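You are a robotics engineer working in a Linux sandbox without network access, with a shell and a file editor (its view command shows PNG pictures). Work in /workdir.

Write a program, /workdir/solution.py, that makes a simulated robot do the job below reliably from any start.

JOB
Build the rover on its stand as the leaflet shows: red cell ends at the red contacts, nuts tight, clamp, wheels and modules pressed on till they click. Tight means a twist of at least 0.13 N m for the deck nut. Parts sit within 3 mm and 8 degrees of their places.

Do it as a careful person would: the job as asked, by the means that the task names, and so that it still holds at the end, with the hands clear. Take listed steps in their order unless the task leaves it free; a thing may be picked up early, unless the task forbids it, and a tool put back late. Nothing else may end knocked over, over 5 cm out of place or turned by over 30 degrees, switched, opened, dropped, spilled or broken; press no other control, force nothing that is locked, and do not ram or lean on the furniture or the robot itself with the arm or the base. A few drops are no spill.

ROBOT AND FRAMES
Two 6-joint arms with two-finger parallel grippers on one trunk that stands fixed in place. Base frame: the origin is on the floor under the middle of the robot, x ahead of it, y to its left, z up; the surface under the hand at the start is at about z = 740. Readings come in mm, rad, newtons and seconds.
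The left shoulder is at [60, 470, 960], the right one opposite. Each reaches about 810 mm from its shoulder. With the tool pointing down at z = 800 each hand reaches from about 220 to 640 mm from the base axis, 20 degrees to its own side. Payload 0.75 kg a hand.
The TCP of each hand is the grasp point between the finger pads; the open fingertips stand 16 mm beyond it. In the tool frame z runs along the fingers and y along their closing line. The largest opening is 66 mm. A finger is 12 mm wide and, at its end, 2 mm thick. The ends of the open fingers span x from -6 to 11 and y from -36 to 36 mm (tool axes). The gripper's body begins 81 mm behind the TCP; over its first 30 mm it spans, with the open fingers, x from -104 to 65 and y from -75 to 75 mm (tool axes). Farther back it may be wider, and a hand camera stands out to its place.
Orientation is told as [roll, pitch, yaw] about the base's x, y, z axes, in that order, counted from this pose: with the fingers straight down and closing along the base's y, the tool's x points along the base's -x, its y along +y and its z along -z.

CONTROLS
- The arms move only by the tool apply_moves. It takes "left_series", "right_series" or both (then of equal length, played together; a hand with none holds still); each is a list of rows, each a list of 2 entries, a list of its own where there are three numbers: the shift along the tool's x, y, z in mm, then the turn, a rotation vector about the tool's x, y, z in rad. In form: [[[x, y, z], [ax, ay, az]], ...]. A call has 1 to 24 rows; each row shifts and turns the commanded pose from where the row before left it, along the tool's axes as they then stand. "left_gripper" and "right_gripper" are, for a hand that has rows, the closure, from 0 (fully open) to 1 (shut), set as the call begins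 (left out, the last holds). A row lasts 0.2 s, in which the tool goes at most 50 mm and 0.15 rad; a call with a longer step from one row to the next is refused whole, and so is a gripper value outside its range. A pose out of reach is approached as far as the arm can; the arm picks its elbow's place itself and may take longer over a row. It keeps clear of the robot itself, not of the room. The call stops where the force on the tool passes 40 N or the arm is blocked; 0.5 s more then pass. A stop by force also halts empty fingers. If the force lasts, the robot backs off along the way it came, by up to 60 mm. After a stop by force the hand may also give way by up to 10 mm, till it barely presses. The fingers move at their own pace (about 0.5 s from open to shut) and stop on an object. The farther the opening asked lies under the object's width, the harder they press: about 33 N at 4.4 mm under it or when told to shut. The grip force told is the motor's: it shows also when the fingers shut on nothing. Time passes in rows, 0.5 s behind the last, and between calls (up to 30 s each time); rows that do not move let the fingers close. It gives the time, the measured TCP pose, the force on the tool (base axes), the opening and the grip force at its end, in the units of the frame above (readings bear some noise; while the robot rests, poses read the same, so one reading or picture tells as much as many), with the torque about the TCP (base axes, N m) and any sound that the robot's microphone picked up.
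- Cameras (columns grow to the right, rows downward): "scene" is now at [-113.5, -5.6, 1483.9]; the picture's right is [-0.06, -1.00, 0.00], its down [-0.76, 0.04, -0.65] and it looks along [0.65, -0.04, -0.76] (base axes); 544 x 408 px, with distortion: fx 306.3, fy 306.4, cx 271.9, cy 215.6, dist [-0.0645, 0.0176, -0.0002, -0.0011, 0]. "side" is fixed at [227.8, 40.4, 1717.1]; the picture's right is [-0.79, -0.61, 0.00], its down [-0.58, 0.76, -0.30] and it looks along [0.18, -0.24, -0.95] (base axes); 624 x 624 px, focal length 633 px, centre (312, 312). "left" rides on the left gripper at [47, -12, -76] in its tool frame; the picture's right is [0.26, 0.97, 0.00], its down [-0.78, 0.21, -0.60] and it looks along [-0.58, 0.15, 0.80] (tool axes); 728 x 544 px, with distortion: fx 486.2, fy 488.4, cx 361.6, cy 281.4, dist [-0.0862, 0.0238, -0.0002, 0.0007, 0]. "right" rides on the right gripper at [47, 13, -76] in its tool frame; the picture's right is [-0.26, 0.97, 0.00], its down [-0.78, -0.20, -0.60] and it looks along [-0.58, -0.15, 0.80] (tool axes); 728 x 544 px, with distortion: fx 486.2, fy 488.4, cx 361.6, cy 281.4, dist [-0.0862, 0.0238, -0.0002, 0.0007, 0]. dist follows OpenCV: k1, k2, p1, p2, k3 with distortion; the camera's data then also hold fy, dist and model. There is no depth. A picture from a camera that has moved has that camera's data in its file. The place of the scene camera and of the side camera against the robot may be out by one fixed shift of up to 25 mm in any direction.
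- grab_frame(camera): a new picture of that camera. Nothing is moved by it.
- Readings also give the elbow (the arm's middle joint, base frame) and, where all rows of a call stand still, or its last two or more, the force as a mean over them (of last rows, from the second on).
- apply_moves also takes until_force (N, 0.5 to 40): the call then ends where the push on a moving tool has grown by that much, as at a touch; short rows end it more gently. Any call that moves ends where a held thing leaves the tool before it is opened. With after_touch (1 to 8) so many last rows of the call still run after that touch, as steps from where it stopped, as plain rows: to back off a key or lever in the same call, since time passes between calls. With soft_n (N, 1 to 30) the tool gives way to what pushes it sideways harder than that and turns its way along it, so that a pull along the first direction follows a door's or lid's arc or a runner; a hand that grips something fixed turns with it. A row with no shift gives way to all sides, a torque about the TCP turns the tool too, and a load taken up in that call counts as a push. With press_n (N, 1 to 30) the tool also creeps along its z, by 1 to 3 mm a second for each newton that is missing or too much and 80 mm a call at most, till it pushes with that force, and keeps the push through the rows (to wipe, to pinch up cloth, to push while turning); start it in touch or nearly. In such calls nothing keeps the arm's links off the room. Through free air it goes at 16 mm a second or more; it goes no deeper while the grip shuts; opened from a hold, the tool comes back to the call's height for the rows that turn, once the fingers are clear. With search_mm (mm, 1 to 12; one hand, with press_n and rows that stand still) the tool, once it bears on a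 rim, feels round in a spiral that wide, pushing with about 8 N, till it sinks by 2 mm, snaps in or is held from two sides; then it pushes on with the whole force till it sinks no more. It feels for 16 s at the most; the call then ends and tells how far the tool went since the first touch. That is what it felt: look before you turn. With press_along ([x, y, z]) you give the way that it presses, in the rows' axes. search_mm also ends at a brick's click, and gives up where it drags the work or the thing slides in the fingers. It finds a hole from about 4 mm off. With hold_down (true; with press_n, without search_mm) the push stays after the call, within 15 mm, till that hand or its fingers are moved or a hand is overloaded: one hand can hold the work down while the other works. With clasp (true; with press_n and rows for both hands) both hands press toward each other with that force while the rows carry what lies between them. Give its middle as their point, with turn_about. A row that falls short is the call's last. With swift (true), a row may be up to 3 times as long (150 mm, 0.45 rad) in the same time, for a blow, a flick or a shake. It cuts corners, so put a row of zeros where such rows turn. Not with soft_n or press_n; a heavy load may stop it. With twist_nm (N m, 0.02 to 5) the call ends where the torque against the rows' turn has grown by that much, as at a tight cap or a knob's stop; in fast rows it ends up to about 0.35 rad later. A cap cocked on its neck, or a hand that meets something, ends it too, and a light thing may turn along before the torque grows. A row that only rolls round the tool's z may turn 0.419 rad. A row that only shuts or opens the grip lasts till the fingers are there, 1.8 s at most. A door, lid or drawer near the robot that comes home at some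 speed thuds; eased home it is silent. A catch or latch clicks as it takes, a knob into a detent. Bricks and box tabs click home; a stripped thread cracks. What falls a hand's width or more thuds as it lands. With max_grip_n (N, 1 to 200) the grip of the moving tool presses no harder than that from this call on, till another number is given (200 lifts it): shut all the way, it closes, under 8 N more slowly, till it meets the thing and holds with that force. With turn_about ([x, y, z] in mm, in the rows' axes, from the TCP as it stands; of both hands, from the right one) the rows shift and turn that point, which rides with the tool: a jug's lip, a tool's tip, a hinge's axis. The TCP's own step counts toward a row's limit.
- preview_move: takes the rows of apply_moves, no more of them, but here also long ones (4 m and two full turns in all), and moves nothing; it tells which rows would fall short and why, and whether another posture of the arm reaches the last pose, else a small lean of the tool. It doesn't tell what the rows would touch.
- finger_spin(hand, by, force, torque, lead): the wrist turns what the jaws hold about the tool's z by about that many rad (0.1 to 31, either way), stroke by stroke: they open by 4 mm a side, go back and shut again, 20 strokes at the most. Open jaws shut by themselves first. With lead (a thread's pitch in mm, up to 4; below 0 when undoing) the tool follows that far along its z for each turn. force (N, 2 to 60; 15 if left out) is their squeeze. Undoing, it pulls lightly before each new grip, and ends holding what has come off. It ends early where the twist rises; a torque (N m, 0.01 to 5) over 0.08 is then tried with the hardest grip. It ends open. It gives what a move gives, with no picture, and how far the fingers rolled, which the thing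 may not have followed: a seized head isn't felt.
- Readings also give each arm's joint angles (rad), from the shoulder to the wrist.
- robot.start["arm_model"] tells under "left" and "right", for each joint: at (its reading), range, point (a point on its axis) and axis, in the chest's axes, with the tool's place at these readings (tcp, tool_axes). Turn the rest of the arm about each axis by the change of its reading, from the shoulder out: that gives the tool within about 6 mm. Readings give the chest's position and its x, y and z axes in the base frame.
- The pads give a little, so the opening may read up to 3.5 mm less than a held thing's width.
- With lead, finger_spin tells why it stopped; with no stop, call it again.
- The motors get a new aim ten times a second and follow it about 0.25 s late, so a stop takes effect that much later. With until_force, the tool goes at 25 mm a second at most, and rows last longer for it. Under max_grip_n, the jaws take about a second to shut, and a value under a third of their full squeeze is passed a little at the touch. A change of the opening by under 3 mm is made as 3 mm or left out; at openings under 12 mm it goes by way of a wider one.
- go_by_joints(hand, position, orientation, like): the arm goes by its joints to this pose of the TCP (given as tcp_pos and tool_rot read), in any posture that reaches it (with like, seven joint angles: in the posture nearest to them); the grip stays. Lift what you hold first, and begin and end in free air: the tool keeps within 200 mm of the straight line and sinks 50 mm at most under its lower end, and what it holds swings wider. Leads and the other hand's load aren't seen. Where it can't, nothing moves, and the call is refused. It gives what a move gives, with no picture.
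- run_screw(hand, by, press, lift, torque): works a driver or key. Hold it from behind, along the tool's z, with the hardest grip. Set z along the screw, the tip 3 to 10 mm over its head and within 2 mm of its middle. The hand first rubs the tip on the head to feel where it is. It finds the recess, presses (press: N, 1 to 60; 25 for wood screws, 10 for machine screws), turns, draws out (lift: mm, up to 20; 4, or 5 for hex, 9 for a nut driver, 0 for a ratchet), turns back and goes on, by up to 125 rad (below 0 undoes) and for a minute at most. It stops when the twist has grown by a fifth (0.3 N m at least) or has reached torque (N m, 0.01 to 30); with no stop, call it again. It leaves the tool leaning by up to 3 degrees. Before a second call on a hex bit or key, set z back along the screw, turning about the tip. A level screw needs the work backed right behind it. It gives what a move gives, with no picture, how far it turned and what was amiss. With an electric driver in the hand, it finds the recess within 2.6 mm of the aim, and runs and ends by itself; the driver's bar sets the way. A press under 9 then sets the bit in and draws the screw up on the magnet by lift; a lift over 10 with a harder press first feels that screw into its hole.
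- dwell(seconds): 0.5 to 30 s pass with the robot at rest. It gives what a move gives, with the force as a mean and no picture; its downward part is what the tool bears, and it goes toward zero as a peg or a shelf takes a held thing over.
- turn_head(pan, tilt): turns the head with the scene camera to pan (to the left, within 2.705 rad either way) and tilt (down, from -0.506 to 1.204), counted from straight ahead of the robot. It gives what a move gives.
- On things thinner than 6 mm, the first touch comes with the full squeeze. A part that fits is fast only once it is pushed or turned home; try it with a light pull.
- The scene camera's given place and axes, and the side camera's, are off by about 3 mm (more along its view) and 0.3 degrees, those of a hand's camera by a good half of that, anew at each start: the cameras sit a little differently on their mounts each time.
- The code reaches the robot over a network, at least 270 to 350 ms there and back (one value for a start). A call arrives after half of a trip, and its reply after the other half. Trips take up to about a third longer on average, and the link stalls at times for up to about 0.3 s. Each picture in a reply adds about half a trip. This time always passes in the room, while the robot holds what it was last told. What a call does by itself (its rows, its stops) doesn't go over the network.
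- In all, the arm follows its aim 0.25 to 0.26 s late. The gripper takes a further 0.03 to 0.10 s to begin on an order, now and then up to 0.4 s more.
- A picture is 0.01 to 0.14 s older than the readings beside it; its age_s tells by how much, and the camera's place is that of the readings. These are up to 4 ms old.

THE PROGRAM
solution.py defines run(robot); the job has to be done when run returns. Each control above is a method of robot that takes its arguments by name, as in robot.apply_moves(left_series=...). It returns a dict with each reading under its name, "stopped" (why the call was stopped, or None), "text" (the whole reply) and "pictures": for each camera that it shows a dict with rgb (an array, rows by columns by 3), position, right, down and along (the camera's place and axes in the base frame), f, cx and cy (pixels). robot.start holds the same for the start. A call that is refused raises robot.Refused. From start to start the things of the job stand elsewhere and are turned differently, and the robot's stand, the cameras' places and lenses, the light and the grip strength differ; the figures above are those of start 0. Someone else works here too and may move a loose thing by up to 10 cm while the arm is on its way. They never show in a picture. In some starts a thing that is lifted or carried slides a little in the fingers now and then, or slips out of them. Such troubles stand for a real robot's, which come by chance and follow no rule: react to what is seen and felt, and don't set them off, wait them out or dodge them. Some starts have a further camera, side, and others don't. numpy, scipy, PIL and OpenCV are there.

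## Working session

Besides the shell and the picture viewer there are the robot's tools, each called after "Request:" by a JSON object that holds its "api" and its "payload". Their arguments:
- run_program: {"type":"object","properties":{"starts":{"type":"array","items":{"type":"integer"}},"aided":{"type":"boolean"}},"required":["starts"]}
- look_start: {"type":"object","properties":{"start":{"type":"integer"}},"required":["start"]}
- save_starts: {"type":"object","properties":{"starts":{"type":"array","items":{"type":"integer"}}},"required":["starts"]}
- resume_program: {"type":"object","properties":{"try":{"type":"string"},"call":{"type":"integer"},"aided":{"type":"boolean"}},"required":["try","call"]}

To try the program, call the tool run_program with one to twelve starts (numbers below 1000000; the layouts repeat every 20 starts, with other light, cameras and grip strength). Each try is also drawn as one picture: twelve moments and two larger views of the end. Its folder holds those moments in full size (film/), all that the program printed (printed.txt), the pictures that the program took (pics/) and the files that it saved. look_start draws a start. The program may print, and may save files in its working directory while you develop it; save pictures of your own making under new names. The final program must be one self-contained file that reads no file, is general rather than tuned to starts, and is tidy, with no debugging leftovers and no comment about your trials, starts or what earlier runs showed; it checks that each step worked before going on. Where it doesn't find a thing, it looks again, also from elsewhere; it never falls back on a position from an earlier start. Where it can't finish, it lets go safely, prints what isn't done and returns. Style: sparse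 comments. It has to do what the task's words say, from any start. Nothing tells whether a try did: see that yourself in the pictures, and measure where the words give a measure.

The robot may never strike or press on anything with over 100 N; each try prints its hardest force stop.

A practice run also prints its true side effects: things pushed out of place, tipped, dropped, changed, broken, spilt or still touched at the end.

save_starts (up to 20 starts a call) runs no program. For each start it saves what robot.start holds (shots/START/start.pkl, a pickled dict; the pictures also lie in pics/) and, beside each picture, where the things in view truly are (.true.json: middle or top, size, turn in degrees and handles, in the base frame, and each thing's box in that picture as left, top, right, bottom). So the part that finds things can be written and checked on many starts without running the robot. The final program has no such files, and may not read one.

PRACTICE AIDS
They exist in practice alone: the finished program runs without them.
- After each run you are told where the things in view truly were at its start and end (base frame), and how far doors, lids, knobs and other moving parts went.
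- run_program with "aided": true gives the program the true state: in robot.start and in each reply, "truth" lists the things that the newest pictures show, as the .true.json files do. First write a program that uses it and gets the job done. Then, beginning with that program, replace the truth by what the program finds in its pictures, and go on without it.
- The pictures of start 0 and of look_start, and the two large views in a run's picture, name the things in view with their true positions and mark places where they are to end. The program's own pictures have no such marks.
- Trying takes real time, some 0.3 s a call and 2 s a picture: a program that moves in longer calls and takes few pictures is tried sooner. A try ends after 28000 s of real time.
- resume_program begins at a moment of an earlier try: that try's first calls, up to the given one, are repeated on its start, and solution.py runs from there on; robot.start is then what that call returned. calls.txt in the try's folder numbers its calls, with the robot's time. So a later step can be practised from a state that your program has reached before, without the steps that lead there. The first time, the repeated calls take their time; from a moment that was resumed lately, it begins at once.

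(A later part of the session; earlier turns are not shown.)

```bash
cd /workdir; wc -l src/*.py
```

```text
   142 src/a_geom.py
   153 src/b_shape.py
   247 src/c_vision.py
   247 src/d_arm.py
   172 src/e_kit.py
   324 src/f_world.py
   279 src/g_plan.py
   217 src/h_bench.py
   300 src/i_work.py
   462 src/j_build.py
    12 src/k_run.py
  2555 total
```

```bash
cd /workdir; cat src/j_build.py src/k_run.py
```

```text
# ---------------------------------------------------------------- fitting parts

class Fitter(Handler):
    """Puts parts into their seats."""

    def __init__(self, rig):
        super().__init__(rig)
        self.planned, self.heard = ORIGIN, 0

    def goal(self, seat):
        return (seat.host.part if seat.host else self.chassis).T @ shifted(seat.T, seat.proud * EZ)

    def sense(self, hand, seat):
        """One look at a seat and at the held part."""
        view = self.look(hand)
        if view.amiss:
            raise Stopped('the rover is not seen on its stand')
        if seat.mark and not seat.part:
            goal, others = self.goal(seat), self.bodies(self.chassis, seat.host and seat.host.part)
            fit = Fit(seat.mark, goal, world_spread(goal, [.5, .5, .1], .001), [view], others, worth=40)
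            note('mark', fit.count, '%.2f' % fit.share, fit.T[:3, 3] - goal[:3, 3])
            if fit.count > 12 and fit.share > .3:
                seat.T = seat.T @ pose(change(goal, fit.T)[:3])
        if seat.kind is NUT and not seat.part:
            off, contrast = bright_spot(view, self.goal(seat)[:3, 3] * [1, 1, 0] + STUD_TOP * EZ, 1.5, 3.3)
            view.stud_seen = contrast > (.55 if hand.load else .3)
            note('spot', '%.2f' % contrast, off)
            seat.T = seat.T @ pose(off * view.stud_seen)
        if hand.load:
            self.feel_load(hand, view)
        return view

    def over(self, hand, seat, height, aside=0.):
        """The tool pose that holds the part over its seat."""
        goal = seat.kind.nearest(self.goal(seat), self.planned)
        return shifted(goal, seat.way * height + aside) @ inv(hand.grip)

    def tip(self, hand, seat):
        """The held part's tip in the tool's frame, its height over its place, and how far aside it is."""
        goal = seat.kind.nearest(self.goal(seat), hand.held)
        tip = -seat.tip * seat.way @ goal[:3, :3]
        off = apply(hand.held, tip) - apply(goal, tip)
        return apply(hand.grip, tip), off @ seat.way, off - seat.way * (off @ seat.way)

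    def line_up(self, hand, seat, height, aside=0., free=True, force=0 * EZ):
        size = seat.kind.size
        self.steer(hand, self.over(hand, seat, height, aside), self.tip(hand, seat)[0], seat.way,
                   (.6 * size, 3 if seat.kind.round else size), free, force)
        note('  to %.1f' % height, '%.1f' % norm(force), '%.2f' % self.tip(hand, seat)[1], self.tip(hand, seat)[2], hand.arm.force)
        return self.tip(hand, seat)[1]

    def resistance(self, hand, seat):
        return hand.base[:3, :3] @ hand.arm.force @ seat.way

    def rub(self, hand, seat, height, k, push):
        """Pushes the held part on toward a height, at the k-th point of a spiral round its place."""
        u = unit(np.cross(seat.way, EX))
        aside = (u * np.cos(2.4 * k) + np.cross(seat.way, u) * np.sin(2.4 * k)) * .45 * np.sqrt(k)
        force = unit(aside - self.tip(hand, seat)[2]) * min(k / 2, 1.5) - seat.way * push
        return self.line_up(hand, seat, height, aside, False, force)

    def enter(self, hand, seat):
        """Brings the held part past the rims of its seat, feeling round where it lands on one."""
        for over in (4, 1.7, -.5, -3):
            height = self.line_up(hand, seat, max(seat.entry + over, -.3), free=over > 1)
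            if height > seat.entry + max(over, 1) + 2.5 and self.resistance(hand, seat) > 5:
                return False
        k = 0
        for _ in range(26):
            if height < seat.inside or k > 17:
                break
            target = min(height, seat.entry + 1.5) - (1.5 if k else 2)
            before, height = height, self.rub(hand, seat, target, k, min(k / 2, 1.5))
            if before - height < .9:
                k += 1
                if k % 6 == 0:
                    self.sense(hand, seat)
                    height = self.tip(hand, seat)[1]
        return height < seat.inside

    def land_nut(self, hand, seat):
        """Lowers a nut over the tip of its stud, till the tip shows in its hole or rubbing sinks it no farther."""
        for height in (5.5, 3.2, 3.2, 3.2):
            if self.line_up(hand, seat, height) < 4.3 and norm(self.tip(hand, seat)[2]) < .7:
                break
        height, k = self.line_up(hand, seat, .8, free=False), 0
        for _ in range(18):
            push = 1.5 * (self.resistance(hand, seat) < 4)
            before, height = height, self.rub(hand, seat, max(min(height, 1.5) - 1.2, -2.2), k, push)
            if before - height < .4:
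                k += 1
                seen = height < 1.2 and k % 2 and self.sense(hand, seat).stud_seen
                _, height, aside = self.tip(hand, seat)
                if seen and height < .9 and norm(aside) < 1.6 or k > 7 and height < .4:
                    note('seated', seen, self.tip(hand, seat)[1:], hand.arm.force)
                    return True
        return False

    def latched(self):
        return self.rig.catches[self.heard:][-1:] == [1]

    def home(self, hand, seat, slack):
        return self.latched() if seat.clicks else seat.kind is not NUT and self.tip(hand, seat)[1] < slack

    def drive(self, hand, seat):
        """Pushes an entered part on, harder and harder, till it is home or goes no farther."""
        _, height, aside = self.tip(hand, seat)
        force, push = 0., seat.slant - seat.way
        if height > 14:
            self.glide(hand, self.over(hand, seat, 7), 6., False)
            height = self.tip(hand, seat)[1]
        while force < 2 * seat.push and height > -7 and norm(self.tip(hand, seat)[2]) < 5:
            if self.home(hand, seat, .8) or force and self.resistance(hand, seat) > seat.push:
                break
            before, advance = height, np.clip(height + .3, 1, 3)
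            try:
                height = self.line_up(hand, seat, height - advance, aside / 2, False, force * push)
            except Stopped:
                break
            if before - height < .3 * advance or height < 0:
                force += max(1.5, seat.push / 7)
        hand.arm.ease(5 * self.latched() * push @ hand.base[:3, :3])
        if not self.latched():
            self.sense(hand, seat)
        note('seated', self.latched(), self.tip(hand, seat)[1:], hand.arm.force)
        return self.home(hand, seat, 1.7)

    def withdraw(self, hand, seat, height):
        """Draws the held part back, by 3 mm at least, to a height over where it may first touch."""
        distance = max(seat.entry + height - self.tip(hand, seat)[1], 3)
        self.glide(hand, shifted(hand.tool(), seat.way * distance), 6., False)
        if hand.arm.astray and height > 5:
            hand.arm.resume()

    def settle_in(self, hand, seat, slack):
        if seat.kind is NUT:
            return self.land_nut(hand, seat)
        for _ in range(2 * self.enter(hand, seat)):
            if self.tip(hand, seat)[1] < seat.inside + 2 and self.drive(hand, seat):
                return True
        return self.home(hand, seat, slack) or self.tip(hand, seat)[1] < seat.inside

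    def insert(self, hand, seat):
        """Puts the held part into its seat, trying anew while it lands on a rim; False if it is still out."""
        nut, width = seat.kind is NUT, hand.pinch[1]
        for k in range(3):
            if nut or not k:
                self.go(hand, self.over(hand, seat, seat.entry + 24) @ pose([-12 * nut, 0, 0]), 35.)
                self.sense(hand, seat)
                tool = self.over(hand, seat, 0)[None]
                if strain(hand, tool, -.02)[0] == np.inf or crowding(self.relief(), tool, width, width)[0] > 3:
                    note('awkward', strain(hand, tool, -.02), crowding(self.relief(), tool, width, width))
                    return False
                self.glide(hand, self.over(hand, seat, seat.entry + 10))
                self.line_up(hand, seat, seat.entry + 6.5)
            self.sense(hand, seat)
            if self.settle_in(hand, seat, 2.5 * (k == 2)):
                return True
            self.withdraw(hand, seat, 18 if k == 2 or nut else 6.5)
        return False

    def leave(self, hand, seat):
        """Lets go of a part in its seat; tells whether it is home."""
        seat.part, hand.load.seat = hand.load, seat
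        self.release(hand)
        height = self.recheck(hand, seat)
        return self.latched() if seat.clicks else height < 2.2 and seat.kind is not NUT

    def press(self, seat):
        """Presses a part that lies in its seat on."""
        hand, g = self.hold_in_place(seat.part, 20 * seat.way)
        self.planned = seat.part.T
        self.take_up(hand, seat.part, g)
        self.drive(hand, seat)
        return self.leave(hand, seat)

    def inspect(self, hand, seat):
        """How far a part that was let go stands out of its seat; None if it isn't seen in it."""
        view, kind, part = self.sense(hand, seat), seat.kind, seat.part
        goal = kind.nearest(self.goal(seat), part.T)
        others = self.finder.fixed + self.bodies(part)
        fits = [Fit(kind.shape, T, world_spread(T, shift, turn), [view], others)
                for T, shift, turn in ((goal, [.5, .5, .3], .01), (part.T, 2., .06))]
        note('inspect', *[(f.count, round(f.share, 2), change(goal, f.T) * [1, 1, 1, 1e3, 1e3, 1e3]) for f in fits])
        fit = fits[0 if self.latched() else int(fits[1].score > 1.3 * fits[0].score + 5)]
        part.T, height = fit.T, (fit.T - goal)[:3, 3] @ seat.way
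        distance, turn = kind.off(fit.T, shifted(goal, seat.way * np.clip(height, 0, seat.inside)))
        return height if self.latched() or fit.share > .18 and distance < 2.5 and turn < .12 else None

    def recheck(self, hand, seat):
        """Inspects a seat, if need be from other sides too; empties it if its part is not seen in it."""
        part = seat.part
        for k in range(3):
            if k:
                hand = self.turn_to(self.goal(seat)[:3, 3], 170, along=unit(rz(2.5 * k) @ [.35, 0, -1] - seat.way))
            if (height := self.inspect(hand, seat)) is not None:
                return height
        seat.empty()
        part.seat = None
        self.lose(part)

    def stroke(self, hand, tools, grip, pressed=0):
        """Turns a nut along the tool poses and goes back; tells the twist that the wrist has felt.

        Over the first few poses the nut may be pressed down, so that its thread takes.
        """
        arm, pad = hand.arm, (PAD_X, 0, 13)

        def stray(tool):
            return norm(apply(hand.tool(), pad) - apply(tool, pad))
        for _ in range(4):
            if stray(tools[0]) > 1.1:
                self.steer(hand, tools[0], pad)
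        path = [hand.joints(T) for T in tools]
        if pressed:
            arm.open_to(0, 5, max_grip_n=grip)
        for tool in tools[1:1 + pressed]:
            self.steer(hand, shifted(tool, -.7 * EZ), pad, EZ, (10, 25), False, -2 * EZ)
            note('  pressed', apply(hand.tool(), pad) - apply(tool, pad), change(tool, hand.tool())[5], arm.force)
        arm.slide(path[1 + pressed:], 10., wait=5 * (not pressed), width=0, max_grip_n=grip)
        for _ in range(3 * bool(pressed)):
            if stray(tools[-1]) > 2.2:
                note('  strayed', apply(hand.tool(), pad) - apply(tools[-1], pad))
                self.steer(hand, tools[-1], pad, free=False)
        twist, held = arm.torque[5] / tools[0][2, 2], stray(tools[-1]) < 6 and 18.5 < arm.width < 24
        note('stroke', len(tools) - 1, grip, apply(hand.tool(), pad) - apply(tools[-1], pad), 'twist %.3f w %.1f' % (twist, arm.width), arm.force)
        if not held:
            arm.open_to(34)
            raise Stopped('the fingers came off the nut')
        arm.slide(path[-2::-1], 10., wait=3, width=29)
        return twist

    def screw_down(self, seat):
        """Runs a nut down with a light grip. Then tightens it in short strokes, till a firm grip slips on it."""
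        part = seat.part
        hand, tools = plan_stroke(self.hands, self.relief(part), self.goal(seat)[:3, 3] - seat.proud * EZ)
        note('stroke plan', hand.arm.name, len(tools), tools[0][:3, 2])
        self.use(hand)
        self.gauge(hand, seat, tools[[min(len(tools) - 1, 20), 0]])
        placed = pose(self.goal(seat)[:3, 3] - seat.proud * EZ) @ tools
        hand.arm.open_to(29, 1)
        self.glide(hand, shifted(placed[0], (seat.proud + 7) * EZ))
        self.glide(hand, shifted(placed[0], seat.proud * EZ), 5.)
        while seat.proud > .25:
            heights = [h for h in seat.proud - LEAD * STRIDE * np.arange(len(tools)) if h > .2]
            path = [shifted(T, EZ * max(h - 1, 0)) for T, h in zip(placed, heights)]
            seat.idle.append(self.stroke(hand, path, 8, 7 * (len(seat.idle) < 3)))
            seat.proud, part.T = heights[-1], self.goal(seat)
        tight, twists = False, []
        while not tight and len(twists) < 30:
            twists.append(self.stroke(hand, placed[:5], 23) - min(np.median(seat.idle), .03))
            seat.strokes += 1
            tight = len(twists) > 7 and np.median(twists[-5:]) > TIGHT * np.clip(1.6 - seat.strokes / 30, 0, 1)
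        seat.proud, part.T = 0., self.goal(seat)
        self.back_off(hand, 35)
        self.gauge(hand, seat, tools[[0, min(len(tools) - 1, 20)]])
        return tight and not seat.proud

    def gauge(self, hand, seat, tools):
        """Sees from two sides that a nut is on its stud, where it is, and whether it is as high as reckoned."""
        views = []
        hand.arm.open_to(WIDEST, 1)
        for tool in tools:
            self.go(hand, pose(self.goal(seat)[:3, 3] + 30 * EZ) @ tool)
            views.append(self.look(hand))
        goal = self.goal(seat)
        fit = Fit(NUT.shape, goal, world_spread(goal, [1.2, 1.2, 2.5], .01), views, self.finder.fixed + self.bodies(seat.part))
        off = change(goal, fit.T)[:3]
        note('gauge', fit.count, '%.2f' % fit.share, fit.T[:3, 3] - goal[:3, 3])
        if fit.share < .2:
            self.recheck(hand, seat)
            raise Moved('the nut was not seen from there')
        seat.T = seat.T @ pose(off * [1, 1, 0])
        if abs(off[2]) > 1.4:
            seat.proud = float(np.clip(seat.proud + off[2] - .3, 0, THREAD))


# ---------------------------------------------------------------- the job

SPAN, LEFT_OFF = 675., 36.


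class Builder(Fitter):
    def __init__(self, rig):
        super().__init__(rig)
        self.seats, self.stuck = seats(), False

    def see_face(self, wheel):
        """A wheel's hub can only be told from its cap in a view from the side."""
        centre, axis = wheel.T[:3, 3], wheel.T[:3, 2]
        if all(abs(unit(v.T[:3, 3] - centre) @ axis) < .5 or norm(v.T[:3, 3] - centre) > 260 for v in wheel.views):
            view = self.look(self.turn_to(centre, 190, along=unit(-axis * np.sign(axis @ centre) - EZ)))
            if not self.review(wheel, view):
                self.lose(wheel, [view])

    def recover(self, seat):
        """Frees a hand that was stopped; puts back what it holds, or looks for what it has lost."""
        hand, part, self.stuck = self.active, self.active.load, False
        if part and not part.seat and hand.arm.width > hand.pinch[1] - 6:
            near = False
            if seat and seat.kind is part.kind:
                _, height, aside = self.tip(hand, seat)
                near = height < seat.entry + 10 and norm(aside) < 8
            if near and self.home(hand, seat, 2.5):
                seat.done = self.leave(hand, seat)
                return
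            try:
                self.withdraw(hand, seat, 18) if near else self.glide(hand, shifted(hand.tool(), 25 * EZ), 8., False)
            except Stopped:
                print(f'The {part.kind.name} is caught.')
            else:
                return self.put_back(hand)
        if part:
            part.T, hand.load = hand.held, None
        hand.arm.open_to(max(hand.arm.width, 20) + 6)
        self.back_off(hand, 30)
        if part and not part.seat:
            self.lose(part)

    def persist(self, step_, done, seat=None, tries=12):
        """Takes a step again and again, recovering from its troubles, till it is done."""
        self.shunned, self.heard = [], len(self.rig.catches)
        for _ in range(tries):
            try:
                if self.stuck:
                    self.recover(seat)
                if not done():
                    step_()
            except (Trouble, ValueError, cv2.error) as why:
                print(f'Once more: {why}.')
                note('TROUBLE', why, '' if isinstance(why, Trouble) else traceback.format_exc())
                self.stuck = isinstance(why, Stopped) or bool(self.active.load)
            if done() and not self.stuck:
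                return True
        return False

    def choose(self, seat):
        """The nearest part that can be brought to a seat, and the plan for it. Clears the way if there is none."""
        goal, lift = self.goal(seat), seat.way * (seat.entry + 24)
        if all(p.seat for p in self.parts if p.kind is seat.kind):
            self.survey(seat.kind)
        loose = sorted([p for p in self.parts if not p.seat], key=lambda p: norm(p.T[:3, 3] - goal[:3, 3]))
        spares = [p for p in loose if p.kind is seat.kind]
        if not spares:
            raise Trouble(f'no {seat.kind.name} is to be seen')
        for part in spares:
            if part.kind is WHEEL:
                self.see_face(part)
            if move := self.plan(part, goal, lift):
                return part, move
        for part, other in itertools.product(spares, loose):
            near = min(norm(other.T[:3, 3] - T[:3, 3]) for T in (part.T, goal)) < other.kind.size + 80
            if other is not part and near and self.plan(part, goal, lift, other):
                self.park(other)
                raise Moved(f'the {other.kind.name} was in the way')
        self.lose(spares[0])

    def bring(self, seat):
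        """Moves a part one step on toward a seat; tells whether it is then home."""
        if seat.kind is NUT:
            self.sense(self.turn_to(self.goal(seat)[:3, 3], 140), seat)
        part, move = self.choose(seat)
        hand, self.planned = move.hand, move.end
        self.pick(part, move)
        if not move.final:
            self.set_down(hand, move.end)
        elif self.insert(hand, seat):
            return self.leave(hand, seat)
        else:
            self.shunned.append(move.start @ grasps_of(part.kind).poses[move.grasp])
            self.put_back(hand)
        return False

    def advance(self, seat):
        seat.done = (self.bring if not seat.part else self.screw_down if seat.kind is NUT else self.press)(seat)

    def fill(self, seat):
        if not self.persist(lambda: self.advance(seat), lambda: seat.done, seat):
            raise Trouble(f'the {seat.kind.name} could not be fitted')
        note('DONE', seat.kind.name)
        if seat.kind is DECK:
            self.cover_chassis(seat)
        self.finder.ground = Relief([(MAT, ORIGIN)] + self.bodies(*[p for p in self.parts if not p.seat]))

    def cover_chassis(self, seat):
        """From now on the rover is followed by its deck."""
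        deck = self.top = seat.part
        level = pose([*deck.T[:2, 3], seat.T[2, 3]], rz(heading(deck.T[:, 0])))
        self.shift_rover(level @ inv(self.goal(seat)))
        deck.T = level

    def audit(self):
        """While more catches were heard to let go than to take again, presses the clicked parts on once more."""
        clicked = [seat for seat in self.seats if seat.clicks and seat.done]
        for seat in clicked[::-1]:
            self.persist(lambda: self.press(seat), lambda: sum(self.rig.catches) >= len(clicked), seat, 1)

    def overreach(self):
        """How far the station has to come nearer till the arms reach all over the chassis with ease."""
        far = np.array([(*at, 0) for at in STUDS[:2]] + [(60, 40, 0), (60, -40, 0)])
        for d in range(0, 100, 4):
            if np.min([norm((far - d * EX - hand.shoulder)[:, :2]) for hand in self.hands], 0).max() < SPAN - 10 * (d > 0):
                break
        return d

    def draw_near(self):
        """Clears the strip before the station and pulls it nearer."""
        for part in self.parts:
            P = apply(part.T, part.kind.shape.hull)
            if P[:, 0].min() < MAT_X[0] + 3 and np.abs(P[:, 1]).min() < MAT_Y + 15:
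                return self.park(part)
        self.haul(self.overreach())

    def offset(self):
        """How far the ends of the station are from where they stood."""
        ends = np.array([(0, MAT_Y * side, 0) for side in BOTH])
        return norm(apply(self.active.drift(), ends) - ends).max()

    def prepare(self):
        self.begin()
        if self.overreach():
            self.persist(self.draw_near, lambda: not self.overreach())
            self.parts = []
            self.survey()

    def build(self):
        """Fills the seats in order; one that has lost its part meanwhile is filled again."""
        self.prepare()
        for _ in range(len(self.seats) + 5):
            for seat in [seat for seat in self.seats if not seat.done][:1]:
                self.fill(seat)
                self.audit()

    def finish(self):
        """Lays down what is still held, puts the station back and takes the hands away."""
        if self.active:
            self.persist(lambda: None, lambda: True, tries=3)
        if all(hand.anchor for hand in self.hands) and self.active:
            self.persist(self.push_back, lambda: self.offset() < LEFT_OFF, tries=4)
        for hand in self.hands * 2:
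            with suppress(Trouble):
                if norm(hand.tool()[:3, 3] - hand.tool(hand.idle)[:3, 3]) > 40:
                    self.rest(hand)


def seats():
    """The places of all parts, in the leaflet's order."""
    shaft = Shape(rod((0, 0), (-2.3, 9.5), 3, WHITE) + rod((0, 0), (8.2, 15.5), 4.9, YELLOW), bevel=.8)
    motors = [Seat(MOTOR, pose([44, 40 * s, 35.1], rx(PI * (s > 0))), 13, 11, 8, inside=3.) for s in BOTH]
    clamp = Seat(CLAMP, pose([44.05, 0, 51.1]), 6.5, 5, 32)
    wheels = [Seat(WHEEL, pose([0, -25.5, 0], rx(-PI / 2)), 10.3, 8, 30, motor, shaft, s * EY, -.3 * EZ)
              for s, motor in zip(BOTH, motors)]
    cells = [Seat(CELL, pose([x, 0, 33.1], rx(-red * PI / 2)), 15, 9, 9) for x, red in CELL_SEATS.items()]
    spacers = [Seat(SPACER, pose([*at, 41.1]), 42.5, 17, 5, mark=Shape(stud((0, 0), 41.1))) for at in STUDS]
    deck = Seat(DECK, pose([0, 0, 60.5]), 8.2, 2, 8)
    nuts = [Seat(NUT, pose([*at, 68.9]), 1.5, 8, 3, inside=.9) for at in STUDS]
    modules = [Seat(kind, pose(at), entry, at[2], 32, deck, slant=.25 * EX * (kind is RANGE)) for kind, at, entry in (
        (CONTROLLER, (43, 0, 13.5), 4.4), (DRIVER, (-9, 33, 13.5), 4.4), (SOUNDER, (-9, -34, 11.5), 5),
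        (RANGE, (-57.6, 0, 25), 5.9))]
    return [*motors, clamp, *wheels, *cells, *spacers, deck, *nuts, *modules]


def run(robot):
    builder = Builder(Rig(robot))
    try:
        builder.build()
    except Trouble as why:
        print(f'Giving up: {why}.')
    finally:
        builder.finish()
    left = [seat.kind.name for seat in builder.seats if not seat.done]
    print('Not fitted: ' + ', '.join(left) + '.' if left else 'The rover is built.')
```

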